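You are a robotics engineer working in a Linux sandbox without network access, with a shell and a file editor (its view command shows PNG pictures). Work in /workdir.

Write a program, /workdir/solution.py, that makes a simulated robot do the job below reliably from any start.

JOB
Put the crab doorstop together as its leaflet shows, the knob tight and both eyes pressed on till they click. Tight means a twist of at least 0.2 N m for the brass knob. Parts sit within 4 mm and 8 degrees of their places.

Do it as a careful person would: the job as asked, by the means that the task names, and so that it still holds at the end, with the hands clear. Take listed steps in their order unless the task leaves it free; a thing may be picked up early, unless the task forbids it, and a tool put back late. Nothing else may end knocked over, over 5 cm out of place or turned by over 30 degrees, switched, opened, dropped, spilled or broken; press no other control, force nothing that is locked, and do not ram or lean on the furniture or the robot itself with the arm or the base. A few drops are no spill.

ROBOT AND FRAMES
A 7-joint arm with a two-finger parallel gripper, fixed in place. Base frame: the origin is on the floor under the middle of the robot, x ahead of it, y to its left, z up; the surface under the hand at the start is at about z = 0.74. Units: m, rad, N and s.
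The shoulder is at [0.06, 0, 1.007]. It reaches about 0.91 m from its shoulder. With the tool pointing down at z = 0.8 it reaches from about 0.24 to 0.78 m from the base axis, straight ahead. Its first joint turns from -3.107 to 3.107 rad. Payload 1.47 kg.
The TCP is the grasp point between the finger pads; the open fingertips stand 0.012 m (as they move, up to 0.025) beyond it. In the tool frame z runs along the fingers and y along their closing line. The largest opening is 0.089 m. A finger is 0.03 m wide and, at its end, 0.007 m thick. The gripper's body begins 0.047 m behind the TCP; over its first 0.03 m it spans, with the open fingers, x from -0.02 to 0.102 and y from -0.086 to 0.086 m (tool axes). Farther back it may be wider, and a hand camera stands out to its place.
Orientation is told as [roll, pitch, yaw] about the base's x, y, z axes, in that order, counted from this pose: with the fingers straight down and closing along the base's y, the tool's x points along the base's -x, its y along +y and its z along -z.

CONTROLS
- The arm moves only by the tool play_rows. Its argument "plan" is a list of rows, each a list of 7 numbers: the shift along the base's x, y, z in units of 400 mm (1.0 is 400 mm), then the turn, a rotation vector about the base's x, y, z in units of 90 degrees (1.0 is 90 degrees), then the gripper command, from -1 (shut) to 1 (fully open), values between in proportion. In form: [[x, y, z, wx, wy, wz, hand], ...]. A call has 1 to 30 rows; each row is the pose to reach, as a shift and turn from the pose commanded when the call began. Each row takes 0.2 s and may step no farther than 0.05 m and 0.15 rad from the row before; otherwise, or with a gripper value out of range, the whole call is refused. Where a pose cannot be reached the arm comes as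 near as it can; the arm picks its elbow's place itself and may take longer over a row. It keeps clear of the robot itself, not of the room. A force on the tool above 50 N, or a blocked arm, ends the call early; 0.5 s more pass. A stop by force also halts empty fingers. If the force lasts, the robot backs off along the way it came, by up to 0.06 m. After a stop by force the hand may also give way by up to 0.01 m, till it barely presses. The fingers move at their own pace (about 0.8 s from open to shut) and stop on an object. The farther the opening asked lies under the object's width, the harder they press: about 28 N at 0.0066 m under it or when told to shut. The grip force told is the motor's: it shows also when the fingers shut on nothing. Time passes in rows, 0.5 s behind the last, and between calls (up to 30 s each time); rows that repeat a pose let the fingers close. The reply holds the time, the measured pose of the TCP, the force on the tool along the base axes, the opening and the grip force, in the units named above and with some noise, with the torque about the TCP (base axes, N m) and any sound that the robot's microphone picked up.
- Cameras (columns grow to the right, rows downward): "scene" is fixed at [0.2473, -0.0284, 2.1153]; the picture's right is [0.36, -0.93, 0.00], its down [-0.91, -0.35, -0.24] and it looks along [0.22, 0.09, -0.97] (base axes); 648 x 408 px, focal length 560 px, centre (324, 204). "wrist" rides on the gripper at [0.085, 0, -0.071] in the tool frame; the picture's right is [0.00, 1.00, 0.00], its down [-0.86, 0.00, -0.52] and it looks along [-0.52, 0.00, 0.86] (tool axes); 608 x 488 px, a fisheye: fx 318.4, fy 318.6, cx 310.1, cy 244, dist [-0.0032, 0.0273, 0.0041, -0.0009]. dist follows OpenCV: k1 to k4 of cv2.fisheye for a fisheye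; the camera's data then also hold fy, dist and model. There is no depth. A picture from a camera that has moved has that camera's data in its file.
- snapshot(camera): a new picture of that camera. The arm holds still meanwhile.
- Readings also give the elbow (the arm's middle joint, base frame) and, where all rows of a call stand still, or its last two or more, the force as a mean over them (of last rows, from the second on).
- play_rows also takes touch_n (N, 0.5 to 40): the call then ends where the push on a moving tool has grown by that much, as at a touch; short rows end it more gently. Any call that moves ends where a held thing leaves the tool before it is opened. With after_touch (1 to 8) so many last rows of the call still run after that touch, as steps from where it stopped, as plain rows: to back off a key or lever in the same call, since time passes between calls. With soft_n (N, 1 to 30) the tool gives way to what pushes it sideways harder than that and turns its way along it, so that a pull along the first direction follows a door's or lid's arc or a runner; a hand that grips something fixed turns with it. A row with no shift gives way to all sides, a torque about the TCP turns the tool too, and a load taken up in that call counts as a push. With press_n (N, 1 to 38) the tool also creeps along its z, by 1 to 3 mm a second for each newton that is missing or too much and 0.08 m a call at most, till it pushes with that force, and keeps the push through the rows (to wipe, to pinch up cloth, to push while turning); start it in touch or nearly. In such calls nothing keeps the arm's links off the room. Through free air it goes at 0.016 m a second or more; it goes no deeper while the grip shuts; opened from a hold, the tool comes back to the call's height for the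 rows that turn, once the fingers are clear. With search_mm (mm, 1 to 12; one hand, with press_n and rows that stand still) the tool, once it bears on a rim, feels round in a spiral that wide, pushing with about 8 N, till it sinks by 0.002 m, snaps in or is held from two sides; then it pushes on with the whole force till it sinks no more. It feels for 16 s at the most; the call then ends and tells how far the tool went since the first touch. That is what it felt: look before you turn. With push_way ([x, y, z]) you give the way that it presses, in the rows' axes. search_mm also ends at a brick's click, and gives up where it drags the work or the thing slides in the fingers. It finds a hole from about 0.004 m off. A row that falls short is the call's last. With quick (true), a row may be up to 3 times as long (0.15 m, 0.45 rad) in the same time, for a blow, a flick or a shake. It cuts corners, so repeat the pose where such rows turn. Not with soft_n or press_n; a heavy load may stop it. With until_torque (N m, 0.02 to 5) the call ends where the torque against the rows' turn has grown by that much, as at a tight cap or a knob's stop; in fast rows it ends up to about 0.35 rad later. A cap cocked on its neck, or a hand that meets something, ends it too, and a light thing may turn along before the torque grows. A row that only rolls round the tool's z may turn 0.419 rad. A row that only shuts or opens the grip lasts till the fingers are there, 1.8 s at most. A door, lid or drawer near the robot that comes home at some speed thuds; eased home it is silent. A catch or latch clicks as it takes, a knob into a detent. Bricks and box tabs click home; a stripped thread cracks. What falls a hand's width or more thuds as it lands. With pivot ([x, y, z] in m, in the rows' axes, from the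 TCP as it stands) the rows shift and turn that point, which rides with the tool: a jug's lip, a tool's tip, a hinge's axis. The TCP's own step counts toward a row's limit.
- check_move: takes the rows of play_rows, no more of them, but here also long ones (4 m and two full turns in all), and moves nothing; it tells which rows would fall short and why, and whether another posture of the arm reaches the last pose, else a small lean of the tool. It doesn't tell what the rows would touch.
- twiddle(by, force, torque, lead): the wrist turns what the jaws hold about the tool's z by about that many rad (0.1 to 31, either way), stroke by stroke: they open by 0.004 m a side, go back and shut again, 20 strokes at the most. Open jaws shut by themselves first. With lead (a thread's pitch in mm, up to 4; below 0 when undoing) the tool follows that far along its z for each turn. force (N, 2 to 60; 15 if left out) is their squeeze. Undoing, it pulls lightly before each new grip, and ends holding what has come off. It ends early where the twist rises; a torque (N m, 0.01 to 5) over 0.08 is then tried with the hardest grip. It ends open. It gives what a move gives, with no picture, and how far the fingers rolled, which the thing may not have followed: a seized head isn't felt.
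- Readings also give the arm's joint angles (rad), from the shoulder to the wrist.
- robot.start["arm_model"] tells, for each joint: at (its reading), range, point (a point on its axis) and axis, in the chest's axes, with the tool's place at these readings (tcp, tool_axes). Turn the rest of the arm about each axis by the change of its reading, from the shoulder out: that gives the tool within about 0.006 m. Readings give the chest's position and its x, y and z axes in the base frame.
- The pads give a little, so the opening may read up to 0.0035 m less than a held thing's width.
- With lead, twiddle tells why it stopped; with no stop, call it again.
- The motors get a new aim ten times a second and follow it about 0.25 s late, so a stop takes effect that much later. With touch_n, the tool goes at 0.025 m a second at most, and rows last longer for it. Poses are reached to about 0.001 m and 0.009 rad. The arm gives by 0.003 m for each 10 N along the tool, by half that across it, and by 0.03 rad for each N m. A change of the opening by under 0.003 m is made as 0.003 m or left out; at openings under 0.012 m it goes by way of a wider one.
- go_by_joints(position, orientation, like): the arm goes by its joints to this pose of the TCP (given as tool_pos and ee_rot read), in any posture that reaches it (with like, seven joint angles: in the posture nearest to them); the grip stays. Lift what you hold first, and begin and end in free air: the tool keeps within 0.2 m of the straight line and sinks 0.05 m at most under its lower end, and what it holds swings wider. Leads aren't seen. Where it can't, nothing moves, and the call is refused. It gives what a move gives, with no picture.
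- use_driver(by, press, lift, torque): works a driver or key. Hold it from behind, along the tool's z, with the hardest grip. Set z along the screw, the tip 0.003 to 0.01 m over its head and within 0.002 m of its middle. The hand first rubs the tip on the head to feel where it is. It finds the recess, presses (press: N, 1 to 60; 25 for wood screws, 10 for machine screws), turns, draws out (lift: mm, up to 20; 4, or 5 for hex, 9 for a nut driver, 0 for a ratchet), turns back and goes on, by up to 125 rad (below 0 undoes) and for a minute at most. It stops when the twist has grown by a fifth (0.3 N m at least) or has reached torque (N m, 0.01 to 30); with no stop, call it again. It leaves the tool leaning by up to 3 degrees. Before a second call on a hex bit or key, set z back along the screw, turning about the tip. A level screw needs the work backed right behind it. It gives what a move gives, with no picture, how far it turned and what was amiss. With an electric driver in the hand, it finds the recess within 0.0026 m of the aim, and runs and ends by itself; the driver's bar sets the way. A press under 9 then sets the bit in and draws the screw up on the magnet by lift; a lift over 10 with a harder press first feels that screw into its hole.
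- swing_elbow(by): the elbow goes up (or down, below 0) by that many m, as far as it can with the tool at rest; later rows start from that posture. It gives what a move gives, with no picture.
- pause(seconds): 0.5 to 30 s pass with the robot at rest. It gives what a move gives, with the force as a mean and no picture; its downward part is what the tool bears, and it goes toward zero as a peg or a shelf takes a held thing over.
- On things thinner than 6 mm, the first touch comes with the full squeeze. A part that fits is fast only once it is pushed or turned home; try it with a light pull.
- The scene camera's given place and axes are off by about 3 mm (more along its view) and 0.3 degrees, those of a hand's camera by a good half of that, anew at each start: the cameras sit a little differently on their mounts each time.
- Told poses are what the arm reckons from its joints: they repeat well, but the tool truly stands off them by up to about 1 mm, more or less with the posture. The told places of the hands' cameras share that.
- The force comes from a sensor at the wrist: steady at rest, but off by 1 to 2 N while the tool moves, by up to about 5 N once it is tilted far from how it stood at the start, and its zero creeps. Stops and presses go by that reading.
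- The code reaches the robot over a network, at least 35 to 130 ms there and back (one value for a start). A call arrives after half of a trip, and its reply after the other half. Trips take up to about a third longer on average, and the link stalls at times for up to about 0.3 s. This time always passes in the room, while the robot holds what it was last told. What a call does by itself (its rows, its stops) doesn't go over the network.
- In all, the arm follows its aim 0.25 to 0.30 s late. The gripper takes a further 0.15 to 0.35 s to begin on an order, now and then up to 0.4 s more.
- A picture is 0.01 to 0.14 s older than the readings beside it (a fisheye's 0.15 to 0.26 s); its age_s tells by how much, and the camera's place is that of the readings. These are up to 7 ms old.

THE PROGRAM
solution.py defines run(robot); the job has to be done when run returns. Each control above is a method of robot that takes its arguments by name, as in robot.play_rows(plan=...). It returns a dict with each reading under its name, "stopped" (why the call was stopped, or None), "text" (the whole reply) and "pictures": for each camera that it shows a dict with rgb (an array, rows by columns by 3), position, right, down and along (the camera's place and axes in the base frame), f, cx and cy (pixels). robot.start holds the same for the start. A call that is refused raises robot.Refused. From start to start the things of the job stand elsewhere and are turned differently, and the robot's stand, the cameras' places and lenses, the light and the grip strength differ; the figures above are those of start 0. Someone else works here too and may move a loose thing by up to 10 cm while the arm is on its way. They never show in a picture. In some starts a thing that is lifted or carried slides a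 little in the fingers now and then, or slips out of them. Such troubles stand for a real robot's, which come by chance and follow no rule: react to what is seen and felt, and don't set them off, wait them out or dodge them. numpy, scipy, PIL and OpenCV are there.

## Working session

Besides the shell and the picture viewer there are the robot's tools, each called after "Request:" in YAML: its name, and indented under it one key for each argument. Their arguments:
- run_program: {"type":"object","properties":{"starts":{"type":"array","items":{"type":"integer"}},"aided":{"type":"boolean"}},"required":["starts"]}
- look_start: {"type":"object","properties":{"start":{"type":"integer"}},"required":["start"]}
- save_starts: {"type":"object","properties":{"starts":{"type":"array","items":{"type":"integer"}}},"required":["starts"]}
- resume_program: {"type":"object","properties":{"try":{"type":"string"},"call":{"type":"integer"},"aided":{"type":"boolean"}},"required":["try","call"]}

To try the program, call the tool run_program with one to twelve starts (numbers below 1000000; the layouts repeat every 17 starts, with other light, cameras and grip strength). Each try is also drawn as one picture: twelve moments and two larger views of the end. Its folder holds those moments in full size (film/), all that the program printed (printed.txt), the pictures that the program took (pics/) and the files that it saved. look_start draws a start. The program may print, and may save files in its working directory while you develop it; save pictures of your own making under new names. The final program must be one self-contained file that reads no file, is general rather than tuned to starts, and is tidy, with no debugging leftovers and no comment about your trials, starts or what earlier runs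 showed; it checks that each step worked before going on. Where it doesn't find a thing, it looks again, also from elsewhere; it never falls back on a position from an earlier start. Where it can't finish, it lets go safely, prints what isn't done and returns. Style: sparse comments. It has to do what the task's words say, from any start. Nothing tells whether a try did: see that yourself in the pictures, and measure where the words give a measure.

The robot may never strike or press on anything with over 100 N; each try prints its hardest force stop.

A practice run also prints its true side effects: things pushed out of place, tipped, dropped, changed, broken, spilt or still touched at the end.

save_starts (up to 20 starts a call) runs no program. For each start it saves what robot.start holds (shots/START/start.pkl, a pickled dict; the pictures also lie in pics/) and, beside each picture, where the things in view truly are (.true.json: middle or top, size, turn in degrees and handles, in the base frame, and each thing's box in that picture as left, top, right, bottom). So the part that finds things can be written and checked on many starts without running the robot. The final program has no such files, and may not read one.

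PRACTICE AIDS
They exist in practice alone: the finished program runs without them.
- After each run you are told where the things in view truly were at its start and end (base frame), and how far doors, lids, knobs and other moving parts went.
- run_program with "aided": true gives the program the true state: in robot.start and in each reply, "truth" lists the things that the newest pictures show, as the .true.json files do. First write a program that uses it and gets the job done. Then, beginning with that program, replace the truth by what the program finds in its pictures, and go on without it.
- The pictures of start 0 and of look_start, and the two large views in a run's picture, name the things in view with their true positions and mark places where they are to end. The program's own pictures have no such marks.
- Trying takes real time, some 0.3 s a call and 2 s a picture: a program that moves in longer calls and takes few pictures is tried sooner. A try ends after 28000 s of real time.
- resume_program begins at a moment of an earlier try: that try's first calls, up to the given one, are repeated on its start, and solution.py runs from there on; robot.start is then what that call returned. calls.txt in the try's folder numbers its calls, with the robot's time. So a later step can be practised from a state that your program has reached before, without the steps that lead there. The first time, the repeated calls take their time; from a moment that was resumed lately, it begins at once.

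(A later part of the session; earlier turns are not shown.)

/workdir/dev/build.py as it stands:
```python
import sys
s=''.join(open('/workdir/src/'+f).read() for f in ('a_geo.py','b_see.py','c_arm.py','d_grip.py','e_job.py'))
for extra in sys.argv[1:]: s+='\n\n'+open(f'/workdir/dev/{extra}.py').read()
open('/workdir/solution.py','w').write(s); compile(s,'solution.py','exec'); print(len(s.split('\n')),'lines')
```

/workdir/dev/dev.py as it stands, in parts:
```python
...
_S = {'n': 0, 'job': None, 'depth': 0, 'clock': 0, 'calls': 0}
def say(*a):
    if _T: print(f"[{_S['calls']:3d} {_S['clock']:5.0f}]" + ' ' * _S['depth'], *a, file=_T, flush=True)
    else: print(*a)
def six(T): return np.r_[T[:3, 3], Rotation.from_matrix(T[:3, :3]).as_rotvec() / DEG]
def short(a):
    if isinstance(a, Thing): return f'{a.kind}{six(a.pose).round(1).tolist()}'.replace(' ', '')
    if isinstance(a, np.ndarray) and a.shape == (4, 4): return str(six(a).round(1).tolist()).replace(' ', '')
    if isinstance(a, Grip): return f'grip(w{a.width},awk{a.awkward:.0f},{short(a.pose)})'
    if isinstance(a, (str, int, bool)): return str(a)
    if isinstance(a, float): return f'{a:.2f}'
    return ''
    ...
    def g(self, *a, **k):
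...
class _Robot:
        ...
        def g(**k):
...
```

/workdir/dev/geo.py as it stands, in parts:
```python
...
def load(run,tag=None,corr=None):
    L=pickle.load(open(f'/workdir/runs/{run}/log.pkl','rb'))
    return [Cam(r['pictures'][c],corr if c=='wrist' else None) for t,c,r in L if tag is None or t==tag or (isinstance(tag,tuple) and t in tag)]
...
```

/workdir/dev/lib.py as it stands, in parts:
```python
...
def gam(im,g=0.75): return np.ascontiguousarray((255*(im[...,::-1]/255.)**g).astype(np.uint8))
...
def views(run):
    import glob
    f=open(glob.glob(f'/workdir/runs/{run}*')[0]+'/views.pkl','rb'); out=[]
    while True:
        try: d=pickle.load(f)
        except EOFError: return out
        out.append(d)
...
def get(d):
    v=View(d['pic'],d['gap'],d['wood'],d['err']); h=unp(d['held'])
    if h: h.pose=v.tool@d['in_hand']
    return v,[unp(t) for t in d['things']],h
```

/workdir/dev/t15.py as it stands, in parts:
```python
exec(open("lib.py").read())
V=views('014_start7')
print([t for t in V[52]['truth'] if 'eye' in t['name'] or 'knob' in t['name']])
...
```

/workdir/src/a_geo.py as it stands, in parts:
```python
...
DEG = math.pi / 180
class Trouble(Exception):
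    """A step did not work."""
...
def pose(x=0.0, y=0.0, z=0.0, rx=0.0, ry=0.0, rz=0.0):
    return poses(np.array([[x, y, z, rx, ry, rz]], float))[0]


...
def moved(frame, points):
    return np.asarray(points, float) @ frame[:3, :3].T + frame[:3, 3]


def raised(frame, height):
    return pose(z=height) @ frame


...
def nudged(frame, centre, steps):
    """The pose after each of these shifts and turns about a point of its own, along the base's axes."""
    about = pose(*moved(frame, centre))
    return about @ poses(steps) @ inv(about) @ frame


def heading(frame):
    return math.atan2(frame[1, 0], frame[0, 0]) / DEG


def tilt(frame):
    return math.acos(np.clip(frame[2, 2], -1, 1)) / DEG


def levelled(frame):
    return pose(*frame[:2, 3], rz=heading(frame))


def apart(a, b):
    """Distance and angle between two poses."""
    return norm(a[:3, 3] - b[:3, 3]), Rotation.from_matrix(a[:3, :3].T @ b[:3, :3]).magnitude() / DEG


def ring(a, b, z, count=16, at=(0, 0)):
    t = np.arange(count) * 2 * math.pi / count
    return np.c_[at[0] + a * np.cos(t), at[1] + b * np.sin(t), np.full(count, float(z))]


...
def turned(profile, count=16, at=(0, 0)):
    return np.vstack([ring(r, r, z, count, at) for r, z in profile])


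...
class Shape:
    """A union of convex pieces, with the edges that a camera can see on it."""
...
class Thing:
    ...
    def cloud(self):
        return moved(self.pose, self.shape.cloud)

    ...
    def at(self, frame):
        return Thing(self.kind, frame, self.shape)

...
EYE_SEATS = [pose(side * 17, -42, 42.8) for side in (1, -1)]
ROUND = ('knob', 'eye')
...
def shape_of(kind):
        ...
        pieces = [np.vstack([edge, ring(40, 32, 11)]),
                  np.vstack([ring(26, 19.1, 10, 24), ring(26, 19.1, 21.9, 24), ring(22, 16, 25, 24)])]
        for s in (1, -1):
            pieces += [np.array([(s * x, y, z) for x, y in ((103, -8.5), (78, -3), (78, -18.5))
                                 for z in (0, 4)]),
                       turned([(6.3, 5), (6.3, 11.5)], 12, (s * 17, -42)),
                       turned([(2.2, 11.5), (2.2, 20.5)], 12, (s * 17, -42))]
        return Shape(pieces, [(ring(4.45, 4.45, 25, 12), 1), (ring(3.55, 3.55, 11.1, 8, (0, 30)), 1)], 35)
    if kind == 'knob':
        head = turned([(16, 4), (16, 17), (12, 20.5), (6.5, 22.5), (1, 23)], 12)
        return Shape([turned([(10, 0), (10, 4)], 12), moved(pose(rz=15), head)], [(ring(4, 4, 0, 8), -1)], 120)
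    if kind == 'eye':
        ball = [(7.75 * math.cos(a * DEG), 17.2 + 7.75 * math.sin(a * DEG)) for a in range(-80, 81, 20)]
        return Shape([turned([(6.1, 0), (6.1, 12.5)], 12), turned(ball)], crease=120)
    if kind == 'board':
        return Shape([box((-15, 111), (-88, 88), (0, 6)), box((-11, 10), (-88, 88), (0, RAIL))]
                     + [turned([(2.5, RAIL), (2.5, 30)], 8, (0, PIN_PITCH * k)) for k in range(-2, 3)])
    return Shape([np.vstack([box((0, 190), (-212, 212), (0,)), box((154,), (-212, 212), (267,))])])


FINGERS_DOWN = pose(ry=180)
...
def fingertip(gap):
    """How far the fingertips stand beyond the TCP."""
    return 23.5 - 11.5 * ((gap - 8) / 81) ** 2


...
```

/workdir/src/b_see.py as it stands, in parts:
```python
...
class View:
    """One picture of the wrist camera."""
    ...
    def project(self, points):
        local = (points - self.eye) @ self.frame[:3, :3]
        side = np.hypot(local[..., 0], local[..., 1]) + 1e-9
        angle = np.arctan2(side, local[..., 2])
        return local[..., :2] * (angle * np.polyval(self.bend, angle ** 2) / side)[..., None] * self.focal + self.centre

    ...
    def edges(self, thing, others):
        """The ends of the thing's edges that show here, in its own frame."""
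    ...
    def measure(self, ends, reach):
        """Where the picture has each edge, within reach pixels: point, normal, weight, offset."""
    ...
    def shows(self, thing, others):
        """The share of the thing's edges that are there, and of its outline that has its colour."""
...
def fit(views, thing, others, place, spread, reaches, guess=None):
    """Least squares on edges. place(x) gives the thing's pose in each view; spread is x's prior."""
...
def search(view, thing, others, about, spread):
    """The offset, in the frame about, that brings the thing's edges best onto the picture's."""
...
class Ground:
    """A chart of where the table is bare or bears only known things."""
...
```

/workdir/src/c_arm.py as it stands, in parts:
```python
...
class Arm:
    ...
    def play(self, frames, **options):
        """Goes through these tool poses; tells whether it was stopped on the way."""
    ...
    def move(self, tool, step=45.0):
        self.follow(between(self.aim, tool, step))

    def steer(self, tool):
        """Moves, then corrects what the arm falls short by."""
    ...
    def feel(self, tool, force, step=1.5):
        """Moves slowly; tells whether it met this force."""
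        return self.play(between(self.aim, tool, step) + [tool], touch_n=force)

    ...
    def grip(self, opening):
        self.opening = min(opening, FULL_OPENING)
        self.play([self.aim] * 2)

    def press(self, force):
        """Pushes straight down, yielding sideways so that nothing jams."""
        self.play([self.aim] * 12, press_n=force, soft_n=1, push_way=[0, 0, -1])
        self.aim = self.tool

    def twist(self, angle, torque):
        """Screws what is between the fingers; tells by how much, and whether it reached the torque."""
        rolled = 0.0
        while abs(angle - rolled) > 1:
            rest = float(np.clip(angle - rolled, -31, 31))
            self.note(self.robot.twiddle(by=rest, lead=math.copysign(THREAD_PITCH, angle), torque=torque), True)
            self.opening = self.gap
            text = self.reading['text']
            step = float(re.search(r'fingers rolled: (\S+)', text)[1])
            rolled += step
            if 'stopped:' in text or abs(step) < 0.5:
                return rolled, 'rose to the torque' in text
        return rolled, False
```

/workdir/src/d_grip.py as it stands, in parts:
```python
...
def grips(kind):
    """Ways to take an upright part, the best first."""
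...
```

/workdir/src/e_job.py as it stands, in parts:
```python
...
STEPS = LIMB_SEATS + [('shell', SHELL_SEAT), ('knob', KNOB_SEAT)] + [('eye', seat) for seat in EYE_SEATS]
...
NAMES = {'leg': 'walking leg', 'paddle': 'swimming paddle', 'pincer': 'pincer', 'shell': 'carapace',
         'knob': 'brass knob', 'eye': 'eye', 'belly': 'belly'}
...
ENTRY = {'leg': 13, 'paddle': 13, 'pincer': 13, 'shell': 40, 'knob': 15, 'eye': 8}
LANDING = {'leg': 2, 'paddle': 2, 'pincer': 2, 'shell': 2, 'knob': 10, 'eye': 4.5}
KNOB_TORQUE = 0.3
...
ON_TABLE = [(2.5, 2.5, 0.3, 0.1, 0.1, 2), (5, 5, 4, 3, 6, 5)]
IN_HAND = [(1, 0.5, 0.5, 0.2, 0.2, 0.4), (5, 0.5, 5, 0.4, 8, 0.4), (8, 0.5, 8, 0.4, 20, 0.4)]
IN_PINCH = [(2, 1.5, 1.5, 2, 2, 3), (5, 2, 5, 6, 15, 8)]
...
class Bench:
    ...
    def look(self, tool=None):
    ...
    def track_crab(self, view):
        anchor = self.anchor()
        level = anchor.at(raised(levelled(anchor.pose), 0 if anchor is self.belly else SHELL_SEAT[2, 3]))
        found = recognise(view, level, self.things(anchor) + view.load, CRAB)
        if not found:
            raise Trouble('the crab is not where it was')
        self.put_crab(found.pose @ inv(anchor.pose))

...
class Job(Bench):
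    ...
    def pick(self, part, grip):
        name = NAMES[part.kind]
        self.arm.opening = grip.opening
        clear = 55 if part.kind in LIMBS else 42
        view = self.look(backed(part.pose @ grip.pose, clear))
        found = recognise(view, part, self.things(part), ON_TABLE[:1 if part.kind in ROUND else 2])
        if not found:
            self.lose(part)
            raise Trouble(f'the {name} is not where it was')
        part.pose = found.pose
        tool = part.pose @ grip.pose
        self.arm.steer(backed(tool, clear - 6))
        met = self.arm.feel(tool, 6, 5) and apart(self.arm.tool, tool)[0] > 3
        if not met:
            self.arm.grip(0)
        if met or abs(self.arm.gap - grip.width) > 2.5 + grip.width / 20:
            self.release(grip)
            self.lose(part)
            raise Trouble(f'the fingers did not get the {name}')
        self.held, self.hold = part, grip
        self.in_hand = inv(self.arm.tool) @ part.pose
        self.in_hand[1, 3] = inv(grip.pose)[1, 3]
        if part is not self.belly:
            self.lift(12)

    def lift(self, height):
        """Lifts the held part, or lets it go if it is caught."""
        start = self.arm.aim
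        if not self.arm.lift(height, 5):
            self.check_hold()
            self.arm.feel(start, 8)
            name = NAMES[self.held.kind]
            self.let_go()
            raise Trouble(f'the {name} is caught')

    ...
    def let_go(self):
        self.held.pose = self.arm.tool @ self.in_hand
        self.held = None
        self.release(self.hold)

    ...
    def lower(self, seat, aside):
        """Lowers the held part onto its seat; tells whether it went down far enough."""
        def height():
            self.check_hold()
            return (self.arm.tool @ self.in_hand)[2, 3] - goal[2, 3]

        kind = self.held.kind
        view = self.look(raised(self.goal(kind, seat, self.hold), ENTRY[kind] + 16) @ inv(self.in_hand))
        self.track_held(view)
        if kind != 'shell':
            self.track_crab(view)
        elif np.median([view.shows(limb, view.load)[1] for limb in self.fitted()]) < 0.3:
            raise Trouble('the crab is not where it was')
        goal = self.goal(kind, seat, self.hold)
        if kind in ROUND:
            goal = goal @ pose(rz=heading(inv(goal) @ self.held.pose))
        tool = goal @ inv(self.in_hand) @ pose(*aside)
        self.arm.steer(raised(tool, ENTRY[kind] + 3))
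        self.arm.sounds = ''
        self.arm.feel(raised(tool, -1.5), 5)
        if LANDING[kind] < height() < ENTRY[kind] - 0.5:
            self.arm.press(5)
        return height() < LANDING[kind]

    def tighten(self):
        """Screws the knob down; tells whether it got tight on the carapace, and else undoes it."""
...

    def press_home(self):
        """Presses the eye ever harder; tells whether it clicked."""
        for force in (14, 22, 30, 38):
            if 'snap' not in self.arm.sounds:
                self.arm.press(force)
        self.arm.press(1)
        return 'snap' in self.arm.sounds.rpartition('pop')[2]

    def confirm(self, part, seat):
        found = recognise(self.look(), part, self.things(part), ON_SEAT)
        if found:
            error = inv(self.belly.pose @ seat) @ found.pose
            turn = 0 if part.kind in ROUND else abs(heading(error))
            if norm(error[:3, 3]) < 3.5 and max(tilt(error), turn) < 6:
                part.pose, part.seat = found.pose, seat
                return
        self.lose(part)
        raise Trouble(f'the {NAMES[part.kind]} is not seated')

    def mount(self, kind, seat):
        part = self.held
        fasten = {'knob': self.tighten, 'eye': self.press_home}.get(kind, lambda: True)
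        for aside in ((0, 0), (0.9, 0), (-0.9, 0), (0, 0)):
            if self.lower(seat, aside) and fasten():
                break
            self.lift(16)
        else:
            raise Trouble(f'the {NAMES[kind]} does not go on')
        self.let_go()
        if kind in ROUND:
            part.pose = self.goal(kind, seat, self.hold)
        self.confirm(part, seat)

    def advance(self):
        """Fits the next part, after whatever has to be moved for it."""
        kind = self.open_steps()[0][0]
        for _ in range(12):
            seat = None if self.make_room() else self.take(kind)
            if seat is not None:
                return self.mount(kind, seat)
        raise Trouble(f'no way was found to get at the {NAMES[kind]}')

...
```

View /workdir/v/a.png

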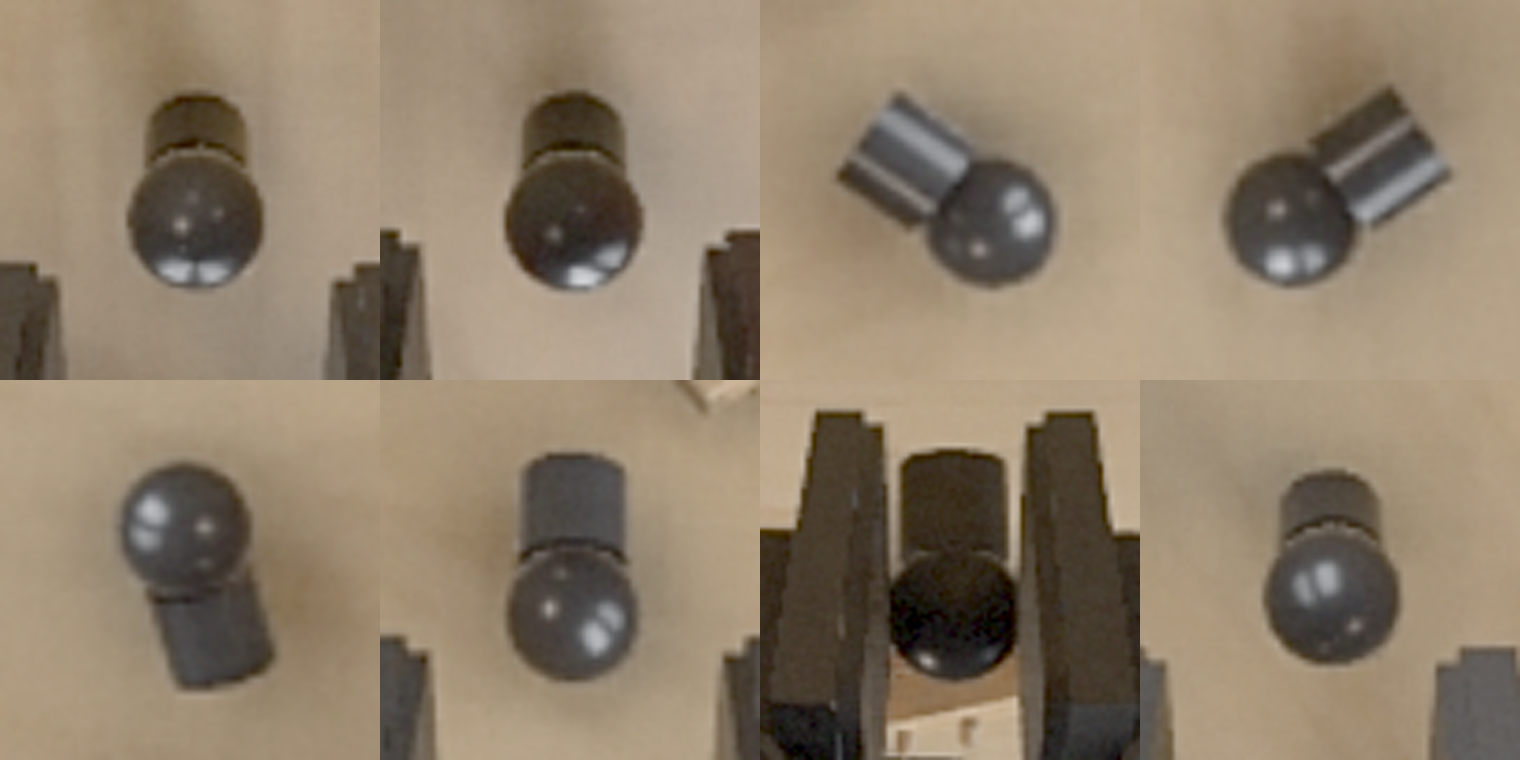

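```bash
cd /workdir/dev; cat > t16.py <<'E'
exec(open("lib.py").read())
from scipy.optimize import minimize
def eye(rs,hs,rb,cz):
    ball=[(rb*math.cos(a*DEG),cz+rb*math.sin(a*DEG)) for a in range(-75,76,15)]
    return Shape([turned([(rs,0),(rs,hs)],20),turned(ball+[(0.9,cz+rb)],20)],crease=120)
data=[]
for run in ['014_start0','014_start1','014_start3','014_start4','014_start6','014_start7']:
    V=views(run); last=None
    for k,d in enumerate(V):
        if d['held'] and d['held'][0]=='eye' and not V[k-1]['held']:
            v,th,h=get(d)
            if 60<v.tool[2,3]<120 and tilt(h.pose)<3: data.append((run,k,v,h))
V=views('014_start7'); L=[get(V[k])[0] for k in (68,69,70,71)]
ly=[t for t in get(V[71])[1] if t.kind=='eye' and tilt(t.pose)>30][0]
def cost(p,show=False):
    sh=eye(*p); tot=[]
    for run,k,v,h in data:
        t=Thing('eye',h.pose,sh); ab=v.tool@pose(z=10); loc=inv(ab)@t.pose
        place=lambda x:[ab@pose(*x)@loc]
        x=fit([v],t,[],place,np.array((1,.5,.15,.2,.5,.2)),(3,2,1.5))
        t=t.at(place(x)[0]); e=v.edges(t,[]); _,_,w,off=v.measure(moved(t.pose,e),2)
        tot.append(np.average(np.minimum(abs(off),1.5)**2,weights=w+1e-6))
        if show:
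            y=fit([v],t.at(h.pose),[],place,np.array((5,.5,5,.4,8,.4)),(3,2,1.5,1.5),x)
            print(run,k,x[:3],round(tot[-1]**.5,2),'wide',y)
    t=Thing('eye',ly.pose,sh); place=lambda x:[nudged(ly.pose,sh.middle,x[None])[0]]*4
    x=fit(L,t,[],place,np.array((3,3,3,6,6,6.)),(3,2,1.5)); t=t.at(place(x)[0])
    for v in L:
        _,_,w,off=v.measure(moved(t.pose,v.edges(t,[])),2); tot.append(np.average(np.minimum(abs(off),1.5)**2,weights=w+1e-6))
    if show: print('lying',short(t),tilt(t.pose),t.bottom,np.sqrt(tot[-4:]))
    return np.mean(tot)
p=np.array([6.3,12,7.8,17.2]); print(cost(p))
r=minimize(cost,p,method='Nelder-Mead',options=dict(initial_simplex=np.vstack([p,p+np.eye(4)*.3]),maxfev=90))
print(r.x,r.fun); cost(r.x,True)
E
time python t16.py
```

```text
0.3432096371460607
[ 6.33 12.05  8.   17.39] 0.27089980917991124
014_start0 60 [0.76 0.09 0.06] 0.42 wide [ 0.45  0.1   0.4  -0.04 -0.33 -0.  ]
014_start0 63 [0.5  0.08 0.02] 0.37 wide [0.12 0.08 0.35 0.01 0.43 0.  ]
014_start1 47 [0.6  0.19 0.06] 0.35 wide [ 0.39  0.2   0.28  0.05 -0.12 -0.  ]
014_start1 51 [0.83 0.17 0.05] 0.42 wide [0.09 0.16 0.67 0.01 0.75 0.  ]
014_start3 51 [ 0.7  -0.1   0.11] 0.51 wide [-0.19 -0.11  0.99 -0.1  -0.46 -0.  ]
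014_start3 54 [ 0.41 -0.21  0.08] 0.56 wide [-3.88 -0.19  3.7   0.04  2.91  0.01]
014_start4 54 [1.34 0.08 0.06] 0.36 wide [ 1.1   0.05  0.38 -0.06 -0.56 -0.01]
014_start4 57 [ 1.22 -0.04  0.07] 0.61 wide [-2.34  0.06  3.11  0.06  2.1   0.02]
014_start6 43 [0.52 0.11 0.01] 0.39 wide [ 1.23  0.09 -0.52 -0.05 -1.25 -0.  ]
014_start6 46 [-0.64  0.17 -0.04] 0.4 wide [-0.33  0.16 -0.32 -0.11 -0.44 -0.  ]
014_start7 52 [ 0.45 -0.13 -0.06] 0.32 wide [ 0.61 -0.13 -0.28  0.03  0.84  0.  ]
014_start7 61 [-0.19 -0.23 -0.05] 0.93 wide [ 1.31 -0.27 -1.5   0.34 -0.14 -0.  ]
014_start7 74 [-0.04  0.56 -0.01] 0.76 wide [ 2.01  0.45 -1.89 -0.55 -2.51  0.01]
014_start7 83 [0.3  0.53 0.  ] 0.69 wide [ 1.08  0.5  -0.51 -0.46 -1.83  0.01]
014_start7 92 [ 0.6  -0.07 -0.06] 0.42 wide [ 1.32 -0.09 -0.78 -0.05 -0.08  0.  ]
014_start7 101 [ 0.43 -0.09 -0.04] 0.39 wide [ 0.94 -0.11 -0.51 -0.07 -0.21  0.  ]
014_start7 110 [ 0.79 -0.06 -0.06] 0.3 wide [ 1.46 -0.09 -0.69 -0.11 -0.26  0.01]
lying eye[526.0,-66.9,6.1,24.6,-105.3,-115.1] 84.48825634987827 -0.08314954985802459 [0.59 0.47 0.61 0.54]
real	0m16.985s
user	0m16.540s
sys	0m0.373s
```

```bash
cd /workdir/dev; cat > t15.py <<'E'
exec(open("lib.py").read())
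ims=[]
for run in ['014_start0','014_start4','014_start6','014_start7']:
    V=views(run); sel=[k for k,d in enumerate(V) if d['held'] and d['held'][0]=='knob']
    ks=[sel[-1]-1,sel[-1],sel[-1]+1]
    for k in ks:
        v,th,h=get(V[k])
        tr=[t for t in V[k]['truth'] if 'knob' in t['name']][0]
        p=np.array(tr['centre'])*1000-(0,0,740)
        x,y=v.project(p).astype(int); r=int(27*318/norm(p-v.eye))
        ims.append(cv2.resize(gam(v.rgb,0.7)[y-r:y+r,x-r:x+r],(330,330),interpolation=cv2.INTER_CUBIC))
cv2.imwrite('/workdir/v/a.png',np.vstack([np.hstack(ims[i::3]) for i in range(3)]))
E
python t15.py
```

```text
(no output)
```

View /workdir/v/a.png

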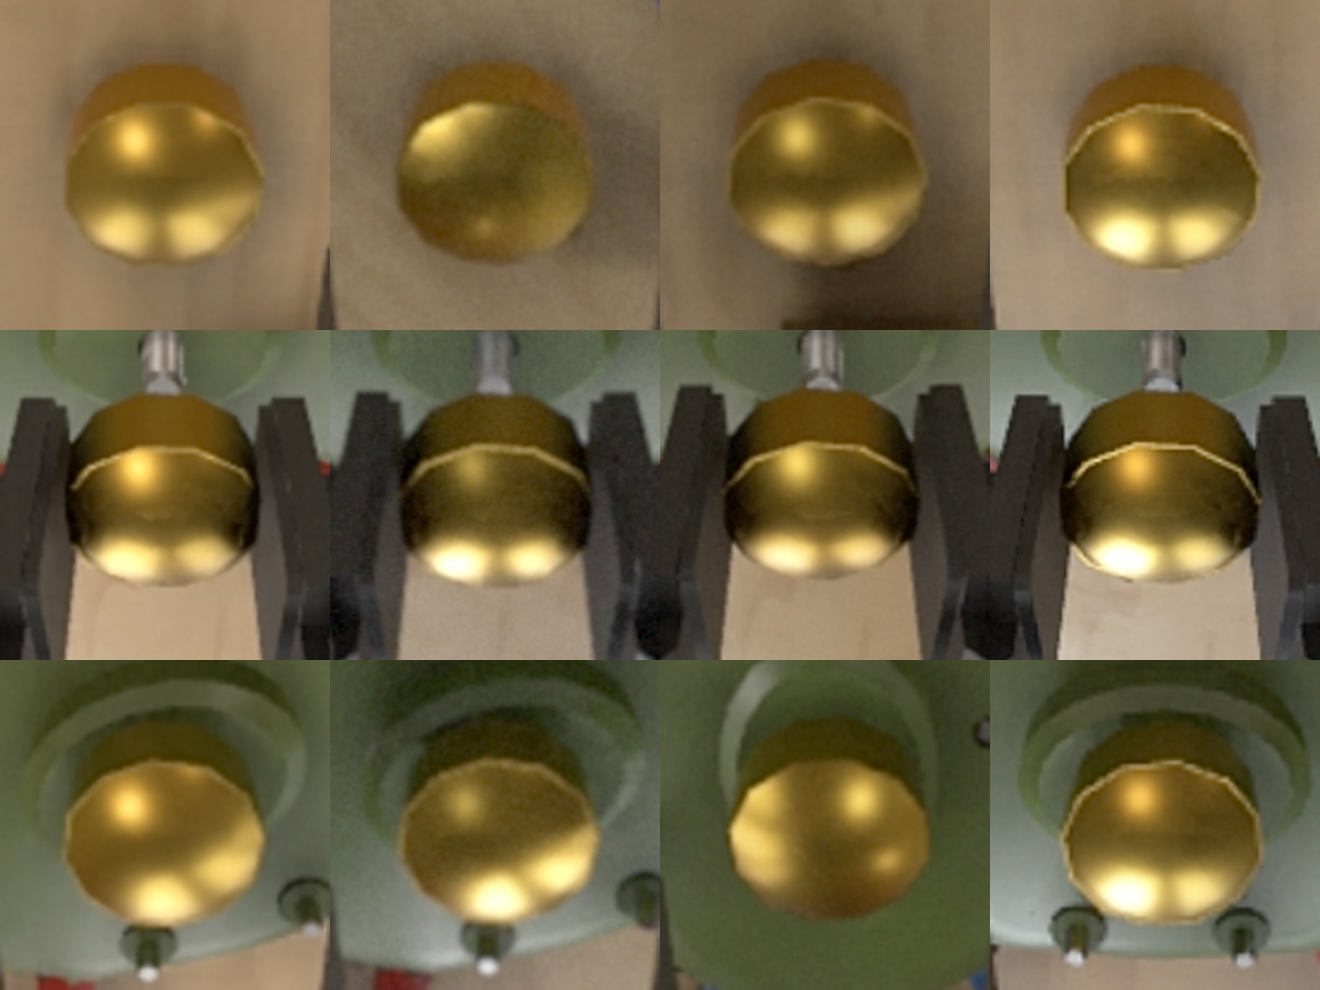

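```bash
cd /workdir/dev; cat > t17.py <<'E'
exec(open("lib.py").read())
from scipy.optimize import minimize
def knob(r,lo,hi,mid):
    head=turned([(r,lo),(r,hi),(11,mid),(5.5,22.4),(1,23)],24)
    return Shape([turned([(10,0),(10,lo)],12),head],[(ring(4,4,0,8),-1),(ring(r,r,hi,24),1)],120)
data=[]
for run in ['014_start0','014_start1','014_start3','014_start4','014_start6','014_start7']:
    V=views(run); sel=[k for k,d in enumerate(V) if d['held'] and d['held'][0]=='knob']
    k=sel[-1]
    v,th,h=get(V[k-1]); t=[t for t in th if t.kind=='knob'][0]; data.append((run,'pick',v,t.at(levelled(t.pose)),(2,2,.01,.01,.01,.01)))
    v,th,h=get(V[k]); data.append((run,'held',v,h,(1,.5,.2,.2,.2,.01)))
    v,th,h=get(V[k+1]); t=[t for t in th if t.kind=='knob'][0]; data.append((run,'seat',v,t,(1,1,.2,.1,.1,.01)))
def cost(p,show=False):
    sh=knob(*p); tot=[]
    for run,k,v,h,sp in data:
        t=Thing('knob',h.pose,sh); ab=pose(*t.middle)
        loc=inv(ab)@t.pose
        place=lambda x:[ab@pose(*x)@loc]
        x=fit([v],t,[],place,np.array(sp),(3,2,1.5))
        t=t.at(place(x)[0]); e=v.edges(t,[]); _,_,w,off=v.measure(moved(t.pose,e),2)
        tot.append(np.average(np.minimum(abs(off),2)**2,weights=w+1e-6))
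        if show:
            y=fit([v],t.at(h.pose),[],place,np.array((5,5,5,5,5,.1)),(3,2,1.5,1.5),x)
            print(run,k,x[:3],round(tot[-1]**.5,2),np.array(v.shows(t,[])),'wide',y)
    return np.mean(tot)
p=np.array([15.7,4,17,20.8]); print(cost(p))
r=minimize(cost,p,method='Nelder-Mead',options=dict(initial_simplex=np.vstack([p,p+np.eye(4)*.7]),maxfev=120))
print(r.x,r.fun); cost(r.x,True)
E
time python t17.py
```

```text
0.6613610244594871
[15.63  4.14 16.95 21.28] 0.5702258508727361
014_start0 pick [ 0.81 -0.24  0.  ] 0.82 [0.85 0.87] wide [-0.84 -0.07 -3.78  0.56 -1.85 -0.  ]
014_start0 held [ 0.48 -0.15 -0.  ] 0.65 [0.86 0.78] wide [ 0.63 -0.14  0.16 -1.23  0.02  0.  ]
014_start0 seat [ 0.87 -0.36 -0.06] 0.64 [0.94 0.88] wide [ 0.36 -0.15 -1.62  0.11 -1.37 -0.  ]
014_start1 pick [ 0.8   0.12 -0.  ] 0.77 [0.87 0.89] wide [-0.31  0.46 -2.83  1.9  -1.3  -0.  ]
014_start1 held [ 0.65 -0.3  -0.16] 0.61 [0.92 0.73] wide [ 0.29 -0.24 -0.65 -0.07 -0.34  0.  ]
014_start1 seat [ 0.32  0.56 -0.05] 0.71 [0.88 0.9 ] wide [-0.27  0.65 -1.2  -0.92  0.13 -0.  ]
014_start3 pick [ 0.86 -0.31 -0.  ] 1.04 [0.73 0.85] wide [-1.07 -0.05 -4.2   1.12 -1.61 -0.  ]
014_start3 held [ 0.52 -0.1  -0.06] 0.72 [0.81 0.78] wide [ 0.14 -0.06 -0.42 -0.62  0.88  0.  ]
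014_start3 seat [ 0.47 -0.22 -0.09] 0.87 [0.77 0.85] wide [ 0.69  0.    0.61  0.13  0.81 -0.  ]
014_start4 pick [-0.19  0.47 -0.  ] 0.52 [0.96 0.94] wide [-0.18  0.35 -0.25 -1.29  0.78  0.  ]
014_start4 held [ 0.33  0.08 -0.16] 0.67 [0.81 0.72] wide [-0.42 -0.15 -0.88 -0.77  1.18  0.  ]
014_start4 seat [ 1.08 -0.05 -0.17] 0.61 [0.9  0.85] wide [-0.29  0.22 -2.01  1.01  1.17 -0.  ]
014_start6 pick [ 0.24 -1.02  0.  ] 0.97 [0.71 0.87] wide [-0.99 -0.65 -2.86  2.27 -1.79  0.  ]
014_start6 held [ 0.34 -0.01 -0.07] 0.66 [0.81 0.73] wide [ 0.16 -0.05 -0.21  1.61  0.31  0.  ]
014_start6 seat [ 0.27  0.42 -0.22] 0.69 [0.92 0.95] wide [ 0.16 -0.36 -1.42  0.48 -1.08 -0.  ]
014_start7 pick [-0.28 -0.41 -0.  ] 1.01 [0.67 0.81] wide [-2.31 -0.25 -3.8   0.18 -0.51  0.  ]
014_start7 held [ 1.11 -0.04  0.01] 0.5 [1.  0.7] wide [ 1.01 -0.03 -0.14 -1.15  0.26 -0.  ]
014_start7 seat [ 0.46  0.18 -0.  ] 0.82 [0.85 0.81] wide [ 0.89  0.3   1.15 -0.23  2.66 -0.  ]
real	0m18.385s
user	0m17.951s
sys	0m0.298s
```

```bash
cd /workdir; python - <<'E'
p='src/a_geo.py'; s=open(p).read()
a=s.index("    if kind == 'knob':\n        head"); b=s.index("    if kind == 'board':")
s=s[:a]+"""    if kind == 'knob':
        head = turned([(15.6, 4), (15.6, 17), (11, 21.2), (5.5, 22.5), (1, 23)], 24)
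        return Shape([turned([(10, 0), (10, 4)], 12), head], [(ring(4, 4, 0, 8), -1), (ring(15.6, 15.6, 17, 24), 1)], 120)
    if kind == 'eye':
        ball = [(8 * math.cos(a * DEG), 17.3 + 8 * math.sin(a * DEG)) for a in np.linspace(-50, 84, 10)]
        return Shape([turned([(6.3, 0), (6.3, 12)], 20), turned(ball, 20)], crease=120)
"""+s[b:]
open(p,'w').write(s)
E
cat > dev/res.py <<'E'
def restore(robot, run_, k=-1):
    import glob
    f = open(glob.glob(f'/workdir/runs/{run_}*')[0] + '/views.pkl', 'rb'); V = []
    try:
        while True: V.append(pickle.load(f))
    except EOFError: pass
    d = V[k]
    if 'finger_gap' not in robot.start: robot.start = robot.pause(seconds=0.5)
    j = Job(robot); j.wood, j.mount_error = d['wood'], d['err']; j.arm.opening = j.arm.gap
    for kind, T, seat in d['things']:
        t = Thing(kind, T)
        if kind == 'belly': j.belly = t
        elif kind == 'leaflet': j.leaflet = t
        elif kind == 'board': j.boards.append(t)
        else:
            j.parts.append(t)
            if seat is not None: t.seat = next(s for _, s in STEPS if np.allclose(s, seat))
    if d['held']:
        j.held = Thing(*d['held'][:2]); j.parts.append(j.held); j.in_hand = d['in_hand']; j.arm.opening = 0
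        j.hold = min(grips(j.held.kind), key=lambda g: (lambda a: a[0] + a[1])(apart(inv(g.pose), j.in_hand)))
    j.ground = Ground([View(x['pic'], x['gap'], j.wood, j.mount_error) for x in V[:3]], [Thing(a, b) for a, b, c in V[6]['things'] if a != 'leaflet'])
    return j
def tr(r, name):
    return [(t['centre'], t['yaw'], t['tilt']) for t in r.get('truth', []) if t['name'] == name]
E
cat > dev/x.py <<'E'
def _run(robot):
    j = restore(robot, '014_start7', 52); a = j.arm; seat = EYE_SEATS[0]
    view = j.look(raised(j.goal('eye', seat, j.hold), 24) @ inv(j.in_hand)); j.track_crab(view)
    goal = j.goal('eye', seat, j.hold); goal = goal @ pose(rz=heading(inv(goal) @ a.tool @ j.in_hand))
    for off in ((0, 0), (1.2, 0), (2, 0), (0, 2), (-3, 1), (4, 0), (0,-1.5), (-2, 0)):
        tool = pose(*off) @ goal @ inv(j.in_hand)
        a.steer(raised(tool, 11)); a.feel(raised(tool, -1.5), 4)
        say('off', off, 'height', (a.tool @ j.in_hand)[2, 3] - goal[2, 3])
        if (a.tool @ j.in_hand)[2, 3] - goal[2, 3] > 4.5:
            a.play([a.aim] * 12, press_n=6, search_mm=5, push_way=[0, 0, -1]); a.aim = a.tool
            say('  after', six(inv(goal) @ a.tool @ j.in_hand))
        a.lift(14, 10)
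        v = j.look(); say('  truth', [np.array(t['centre']) * 1000 - (0, 0, 740) - v.load[0].middle for t in _S['truth'] if 'eye' in t['name']][-1])
E
python dev/build.py dev res x; sed -n 318,326p runs/014_start7/calls.txt | cut -c1-150
```

```text
1748 lines
318 682.3 s play_rows
319 683.9 s play_rows
320 685.2 s play_rows
321 688.2 s play_rows
322 689.6 s pause
323 689.6 s snapshot
324 691.1 s play_rows
325 692.4 s play_rows
326 694.0 s play_rows
```

Request:
resume_program:
  try: "014_start7"
  call: 320
  aided: true

```text
start 7: the program ran to its end; ended at 806 s after 66 calls; force stops 0; side effects: crab eye1 is still touched; picture: runs/015_start7/film.png
truly, at the start (base frame, m): walking leg middle [0.536, 0.26, 0.775], turned 144.0 degrees; swimming paddle middle [0.517, 0.23, 0.769], turned 144.0 degrees; walking leg middle [0.495, 0.203, 0.775], turned 144.0 degrees; pincer middle [0.467, 0.18, 0.778], turned 144.0 degrees; walking leg middle [0.454, 0.146, 0.775], turned 144.0 degrees; walking leg middle [0.575, -0.132, 0.775], turned 154.0 degrees; pincer middle [0.551, -0.159, 0.778], turned 154.0 degrees; walking leg middle [0.545, -0.195, 0.775], turned 154.0 degrees; walking leg middle [0.53, -0.226, 0.775], turned 154.0 degrees; swimming paddle middle [0.516, -0.258, 0.769], turned 154.0 degrees; carapace middle [0.772, 0.285, 0.752], turned -92.0 degrees; brass knob middle [0.782, -0.201, 0.751], turned -53.0 degrees; crab eye middle [0.817, -0.278, 0.752], turned -119.0 degrees; crab eye middle [0.655, -0.228, 0.752], turned -97.0 degrees; peg board middle [0.535, -0.19, 0.755], turned -116.0 degrees; crab belly middle [0.72, 0.04, 0.775], turned -90.0 degrees
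truly, at the end (base frame, m): walking leg middle [0.723, 0.145, 0.769], turned 88.0 degrees; swimming paddle middle [0.792, -0.012, 0.763], turned -30.0 degrees; walking leg middle [0.681, 0.134, 0.769], turned 115.0 degrees; pincer middle [0.637, 0.096, 0.772], turned 152.0 degrees; walking leg middle [0.763, 0.131, 0.769], turned 62.0 degrees; walking leg middle [0.68, -0.054, 0.769], turned -115.0 degrees; pincer middle [0.637, -0.017, 0.772], turned -152.0 degrees; walking leg middle [0.723, -0.066, 0.769], turned -88.0 degrees; walking leg middle [0.763, -0.051, 0.769], turned -62.0 degrees; swimming paddle middle [0.792, 0.091, 0.763], turned 30.0 degrees; carapace middle [0.72, 0.039, 0.782], turned -90.0 degrees; brass knob middle [0.72, 0.04, 0.806], turned -67.0 degrees; crab eye middle [0.817, -0.278, 0.752], turned -119.0 degrees; crab eye middle [0.679, 0.023, 0.81], turned -105.0 degrees; crab belly middle [0.72, 0.04, 0.775], turned -90.0 degrees; peg board middle [0.486, 0.209, 0.755], turned -126.0 degrees
```

```bash
cd /workdir; cut -c1-330 runs/015_start7/trace.txt
```

```text
[  3   690] v0 track_crab shell[719.7,39.1,30.1,-0.0,-0.0,-90.1] d [-0.12  0.25  0.08  0.   -0.   -0.08] shows [0.84 0.93] 174
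[  7   696] play_rows {'touch_n': 4} z 71.2 F [-0.3  0.  -0.3] Tz 0.02 gap 0.0156 stopped in row 9: touch
[  7   696] off (0, 0) height 1.4266185140470213
[  8   697] play_rows {'touch_n': 10} z 85.4 F [-0.1  0.2 -0.3] Tz 0.02 gap 0.0156 
[ 10   698]   truth [ 0.38 -0.05  0.07]
[ 14   703] play_rows {'touch_n': 4} z 77.8 F [-0.2  0.3  0.5] Tz 0.02 gap 0.0156 stopped in row 6: touch
[ 14   703] off (1.2, 0) height 8.02661851404693
[ 15   706] play_rows {'press_n': 6, 'search_mm': 5, 'push_way': [0, 0, -1]} z 71.1 F [-0.6 -0.1  0.6] Tz 0.01 gap 0.0156 the tool went since the first touch: [-0.0015, 0.0003, -0.0068] | stopped in row 12: it sank and bears again, or is held from two sides
[ 15   706]   after [ 0.43  0.    1.33 -0.34 -0.   -0.12]
[ 16   708] play_rows {'touch_n': 10} z 85.4 F [-0.1  0.2 -0.1] Tz 0.02 gap 0.0156 
[ 18   709]   truth [0.1  0.83 0.16]
[ 22   714] play_rows {'touch_n': 4} z 77.7 F [-0.3  0.   0. ] Tz 0.03 gap 0.0156 stopped in row 6: touch
[ 22   714] off (2, 0) height 7.926386998701496
[ 23   722] play_rows {'press_n': 6, 'search_mm': 5, 'push_way': [0, 0, -1]} z 71.0 F [-0.4  0.1  1.1] Tz 0.02 gap 0.0152 the tool went since the first touch: [-0.0013, -0.0005, -0.0002] | stopped in row 12: it sank and bears again, or is held from two sides
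[ 23   722]   after [ 0.49 -0.67  1.23  0.35 -0.98  0.4 ]
[ 24   723] play_rows {'touch_n': 10} z 85.0 F [-0.3  0.4  0.1] Tz 0.01 gap 0.0152 
[ 26   724]   truth [-0.06  0.52  0.2 ]
[ 30   729] play_rows {'touch_n': 4} z 77.6 F [-0.3  0.4  0.6] Tz 0.02 gap 0.0152 stopped in row 6: touch
[ 30   729] off (0, 2) height 7.826831617299099
[ 31   734] play_rows {'press_n': 6, 'search_mm': 5, 'push_way': [0, 0, -1]} z 71.1 F [-0.2  0.   1.6] Tz 0.01 gap 0.0152 the tool went since the first touch: [-0.0016, -0.002, -0.0065] | stopped in row 12: it sank and bears again, or is held from two sides
[ 31   734]   after [-0.73  0.21  1.33 -0.11 -0.29  0.4 ]
[ 32   736] play_rows {'touch_n': 10} z 84.4 F [0.1 0.1 0. ] Tz 0.01 gap 0.0152 
[ 34   737]   truth [0.86 0.79 0.59]
[ 38   742] play_rows {'touch_n': 4} z 77.3 F [-0.4  0.1  0.2] Tz 0.01 gap 0.0152 stopped in row 6: touch
[ 38   742] off (-3, 1) height 7.526352789942223
[ 39   750] play_rows {'press_n': 6, 'search_mm': 5, 'push_way': [0, 0, -1]} z 70.7 F [0.  0.7 1.6] Tz 0.01 gap 0.0152 the tool went since the first touch: [0.002, -0.0015, -0.0068] | stopped in row 12: it sank and bears again, or is held from two sides
[ 39   750]   after [-0.28 -0.11  0.93  0.06 -0.41  0.17]
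[ 40   751] play_rows {'touch_n': 10} z 85.1 F [-0.1  0.1 -0.1] Tz 0.02 gap 0.0152 
[ 42   752]   truth [ 1.06 -0.22  0.3 ]
[ 46   757] play_rows {'touch_n': 4} z 77.4 F [-0.3  0.4  0.7] Tz 0.02 gap 0.0152 stopped in row 6: touch
[ 46   757] off (4, 0) height 7.626496611656513
[ 47   774] play_rows {'press_n': 6, 'search_mm': 5, 'push_way': [0, 0, -1]} z 75.2 F [-1.3  0.   7.6] Tz 0.01 gap 0.0152 the tool went since the first touch: [0.0011, 0.0049, -0.0022]
[ 47   774]   after [ 5.9   5.2   5.43 -0.11 -0.35 -0.7 ]
[ 48   776] play_rows {'touch_n': 10} z 84.6 F [-0.5  0.1  0. ] Tz 0.02 gap 0.0152 
[ 50   777]   truth [-0.65  0.62  1.61]
[ 54   782] play_rows {'touch_n': 4} z 76.3 F [-0.7  0.   0.7] Tz 0.03 gap 0.0152 stopped in row 7: touch
[ 54   782] off (0, -1.5) height 6.5263434356417065
[ 55   788] play_rows {'press_n': 6, 'search_mm': 5, 'push_way': [0, 0, -1]} z 69.8 F [ 0.2 -0.3  0.5] Tz 0.03 gap 0.0152 the tool went since the first touch: [0.0012, 0.0022, -0.0064] | stopped in row 12: it sank and bears again, or is held from two sides
[ 55   788]   after [ 2.64  0.28  0.03 -0.17 -0.86 -0.  ]
[ 56   790] play_rows {'touch_n': 10} z 83.7 F [-0.5  0.2 -0.1] Tz 0.03 gap 0.0152 
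[ 58   791]   truth [-0.75  0.52  2.2 ]
[ 62   796] play_rows {'touch_n': 4} z 76.5 F [-0.9  0.3  0.9] Tz 0.03 gap 0.0152 stopped in row 7: touch
[ 62   796] off (-2, 0) height 6.726551279171936
[ 63   803] play_rows {'press_n': 6, 'search_mm': 5, 'push_way': [0, 0, -1]} z 69.2 F [-0.7  0.1  1.1] Tz 0.03 gap 0.0152 the tool went since the first touch: [0.003, 0.0005, -0.0071] | stopped in row 12: it sank and bears again, or is held from two sides
[ 63   803]   after [ 1.32  0.14 -0.57 -0.05 -0.41 -0.11]
[ 64   804] play_rows {'touch_n': 10} z 82.9 F [-0.4  0.1  0. ] Tz 0.03 gap 0.0152 
[ 66   806]   truth [0.39 0.24 1.66]
[ 66   806] cpu 2
```

```bash
cd /workdir; python - <<'E'
import glob,re
for f in sorted(glob.glob('runs/01[234]_*/trace.txt')):
    L=[l for l in open(f) if 'track_held' in l]
    best={}
    for l in L:
        m=re.search(r'(v\d+) track_held (\w+)\[.*d \[(.*?)\] shows \[(.*?)\]',l)
        d=[float(x) for x in m[3].split()]; sh=float(m[4].split()[0])
        best.setdefault(m[1],[]).append((m[2],d,sh))
    n=0
    for v,b in best.items():
        k,d,sh=max(b,key=lambda x:x[2])
        if k not in('eye',) and (max(map(abs,d[:3]))>1.5 or max(map(abs,d[3:]))>1.5 or len(b)>1): print(f[5:15],v,k,d,[x[2] for x in b]); n+=1
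    print(f[5:15],len(best),n)
E
```

```text
012_start0 4 0
012_start1 v32 paddle [1.33, 0.02, -2.93, -0.17, 2.14, -0.09] [0.62, 0.94]
012_start1 14 1
012_start3 v9 leg [-0.23, -0.13, 0.52, -0.09, -2.02, 0.42] [0.67, 1.0]
012_start3 v18 leg [-1.65, -0.06, 1.49, -0.03, 5.69, 0.0] [0.72, 0.86]
012_start3 4 2
013_start5 0 0
013_start8 0 0
013_start9 0 0
014_start0 16 0
014_start1 17 0
014_start3 v12 leg [-0.44, -0.05, 0.43, -0.09, -2.29, 0.08] [0.72, 1.0]
014_start3 v40 pincer [-0.03, -0.11, -1.86, -0.01, 0.25, 0.08] [0.77]
014_start3 15 2
014_start4 v9 shell [0.14, 0.05, -0.03, -0.17, -0.6, 0.07] [0.72, 0.75, 0.74]
014_start4 v14 leg [-0.13, -0.08, 1.18, -0.06, -1.82, 0.17] [0.71, 0.93]
014_start4 v23 leg [3.13, 0.2, -6.32, -0.04, 2.12, 0.33] [0.55, 0.83]
014_start4 15 3
014_start6 15 0
014_start7 v13 leg [0.3, -0.03, 0.5, -0.09, -1.84, 0.03] [0.75, 0.93]
014_start7 v25 paddle [0.71, 0.0, -0.22, 0.14, -1.28, 0.05] [0.74, 0.91]
014_start7 v38 pincer [-0.58, -0.05, 2.75, -0.03, -1.77, 0.06] [0.69, 0.82]
014_start7 48 3
```

```bash
cd /workdir; python - <<'E'
def sub(p,a,b,n=1):
    s=open(p).read(); assert s.count(a)>=1,(p,a); open(p,'w').write(s.replace(a,b) if n==0 else s.replace(a,b,n))
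e='src/e_job.py'; c='src/c_arm.py'
sub(e,"LANDING = {'leg': 2, 'paddle': 2, 'pincer': 2, 'shell': 2,","LANDING = {'leg': 3, 'paddle': 3, 'pincer': 3, 'shell': 2.5,")
sub(e,"(5, 0.5, 5, 0.4, 8, 0.4)","(3, 0.5, 5, 0.4, 8, 0.4)")
sub(e,"if not self.arm.lift(height, 5):","if not self.arm.lift(height, 5 if self.held.kind in ROUND else 10):")
sub(c,'''    def twist(self''','''    def grope(self):
        """Feels round for the pin under the held part; tells whether the part sank onto it."""
        self.play([self.aim] * 12, press_n=6, search_mm=5, push_way=[0, 0, -1])
        self.aim = self.tool
        return 'sank' in self.reading['text']

    def twist(self''')
sub(e,"""        if LANDING[kind] < height() < ENTRY[kind] - 0.5:
            self.arm.press(5)
        return height() < LANDING[kind]
""","""        if height() > LANDING[kind] and kind in ROUND:
            return self.arm.grope() and height() < ENTRY[kind] - 1
        if 1.5 < height() < ENTRY[kind] - 0.5 and kind not in ROUND:
            self.arm.press(5)
        return height() < LANDING[kind]
""")
s=open(e).read()
a=s.index("    def press_home(self):"); b=s.index("    def confirm(self")
s=s[:a]+'''    def clicked(self):
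        return 'snap' in self.arm.sounds.rpartition('pop')[2]

    def press_home(self):
        """Presses the eye ever harder till it clicks, unless it slides up between the fingers."""
        floor = self.arm.tool[2, 3] - 3
        for force in (14, 22, 30, 38):
            if not self.clicked() and self.arm.tool[2, 3] > floor:
                self.arm.press(force)
        self.arm.press(1)

    def push_home(self, eye):
        """Presses the eye from above with the shut fingertips."""
        tool = levelled(eye.pose) @ pose(z=eye.cloud[:, 2].max() - eye.pose[2, 3] + fingertip(0))
        tool = pose(*tool[:3, 3], rz=heading(self.belly.pose) - 90) @ FINGERS_DOWN
        self.arm.steer(raised(tool, 10))
        self.arm.grip(0)
        self.arm.feel(raised(tool, -3), 5)
        self.press_home()
        self.arm.move(raised(self.arm.aim, 25), 15)

'''+s[b:]
a=s.index("    def mount(self, kind"); b=s.index("    def advance(self")
s=s[:a]+'''    def mount(self, kind, seat):
        part = self.held
        for aside in ((0, 0), (0.9, 0), (-0.9, 0), (0, 0)):
            if self.lower(seat, aside) and (kind != 'knob' or self.tighten()):
                break
            self.lift(16)
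        else:
            raise Trouble(f'the {NAMES[kind]} does not go on')
        if kind == 'eye':
            self.press_home()
        self.let_go()
        if kind in ROUND:
            part.pose = self.goal(kind, seat, self.hold)
        self.confirm(part, seat)
        if kind == 'eye' and not self.clicked():
            self.push_home(part)
            if not self.clicked():
                raise Trouble('the eye does not click')
        part.seat = seat

'''+s[b:]
s=s.replace("""                part.pose, part.seat = found.pose, seat
""","""                part.pose = found.pose
""")
open(e,'w').write(s)
E
grep -n "snap\|pop" runs/014_start*/trace.txt | cut -c1-200 | head -20; grep -h "press_n" runs/014_start3/trace.txt | cut -c1-200 | tail -12
```

```text
runs/014_start0/trace.txt:212:[402   793]   play_rows {'press_n': 22, 'soft_n': 1, 'push_way': [0, 0, -1]} z 70.3 F [-1.3  0.  21.8] Tz 0.0 gap 0.0157 heard: snap
runs/014_start0/trace.txt:228:[425   830]   play_rows {'press_n': 22, 'soft_n': 1, 'push_way': [0, 0, -1]} z 72.2 F [-1.3 -0.4 21.7] Tz 0.02 gap 0.0157 heard: snap
runs/014_start1/trace.txt:174:[320   672]   play_rows {'press_n': 22, 'soft_n': 1, 'push_way': [0, 0, -1]} z 69.1 F [-1.  -0.1 21.9] Tz 0.0 gap 0.0155 heard: snap
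runs/014_start1/trace.txt:195:[350   718]   play_rows {'press_n': 14, 'soft_n': 1, 'push_way': [0, 0, -1]} z 73.1 F [-4.6 -0.1 14.7] Tz -0.02 gap 0.0155 heard: snap
runs/014_start3/trace.txt:182:[335   762]   play_rows {'press_n': 14, 'soft_n': 1, 'push_way': [0, 0, -1]} z 70.5 F [-1.3  0.6 13.7] Tz -0.04 gap 0.0156 heard: snap
runs/014_start3/trace.txt:201:[361   808]   play_rows {'press_n': 1, 'soft_n': 1, 'push_way': [0, 0, -1]} z 68.5 F [ 1.5 -0.2  1.4] Tz -0.02 gap 0.0152 heard: snap
runs/014_start4/trace.txt:187:[330   718]   play_rows {'press_n': 30, 'soft_n': 1, 'push_way': [0, 0, -1]} z 70.9 F [ 0.5  0.  29.3] Tz 0.03 gap 0.0152 heard: snap
runs/014_start4/trace.txt:202:[350   751]   play_rows {'press_n': 14, 'soft_n': 1, 'push_way': [0, 0, -1]} z 73.0 F [-1.5 -1.1 14.6] Tz 0.03 gap 0.0155 heard: snap
runs/014_start6/trace.txt:157:[279   628]   play_rows {'press_n': 30, 'soft_n': 1, 'push_way': [0, 0, -1]} z 69.9 F [-1.  -0.4 30.8] Tz -0.04 gap 0.0153 heard: snap
runs/014_start6/trace.txt:179:[309   677]   play_rows {'press_n': 30, 'soft_n': 1, 'push_way': [0, 0, -1]} z 69.0 F [-1.   0.1 29.5] Tz -0.03 gap 0.0153 heard: snap
[ 69   147]   play_rows {'press_n': 5, 'soft_n': 1, 'push_way': [0, 0, -1]} z 41.6 F [-0.3  0.1  4.4] Tz -0.01 gap 0.012 
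[254   477]   play_rows {'press_n': 5, 'soft_n': 1, 'push_way': [0, 0, -1]} z 36.1 F [-1.   0.1  4.2] Tz -0.01 gap 0.014 
[335   762]   play_rows {'press_n': 14, 'soft_n': 1, 'push_way': [0, 0, -1]} z 70.5 F [-1.3  0.6 13.7] Tz -0.04 gap 0.0156 heard: snap
[336   765]   play_rows {'press_n': 1, 'soft_n': 1, 'push_way': [0, 0, -1]} z 70.5 F [-0.1  0.1  2.3] Tz -0.02 gap 0.0156 
[357   796]   play_rows {'press_n': 14, 'soft_n': 1, 'push_way': [0, 0, -1]} z 73.8 F [-1.  -0.5 15. ] Tz -0.02 gap 0.0152 
[358   799]   play_rows {'press_n': 22, 'soft_n': 1, 'push_way': [0, 0, -1]} z 73.4 F [ 0.1  0.3 21.2] Tz -0.01 gap 0.0152 
[359   802]   play_rows {'press_n': 30, 'soft_n': 1, 'push_way': [0, 0, -1]} z 69.3 F [-0.3  0.  30.1] Tz -0.01 gap 0.0152 
[360   805]   play_rows {'press_n': 38, 'soft_n': 1, 'push_way': [0, 0, -1]} z 69.1 F [ 0.1 -0.1 37.9] Tz -0.03 gap 0.0152 
[361   808]   play_rows {'press_n': 1, 'soft_n': 1, 'push_way': [0, 0, -1]} z 68.5 F [ 1.5 -0.2  1.4] Tz -0.02 gap 0.0152 heard: snap
```

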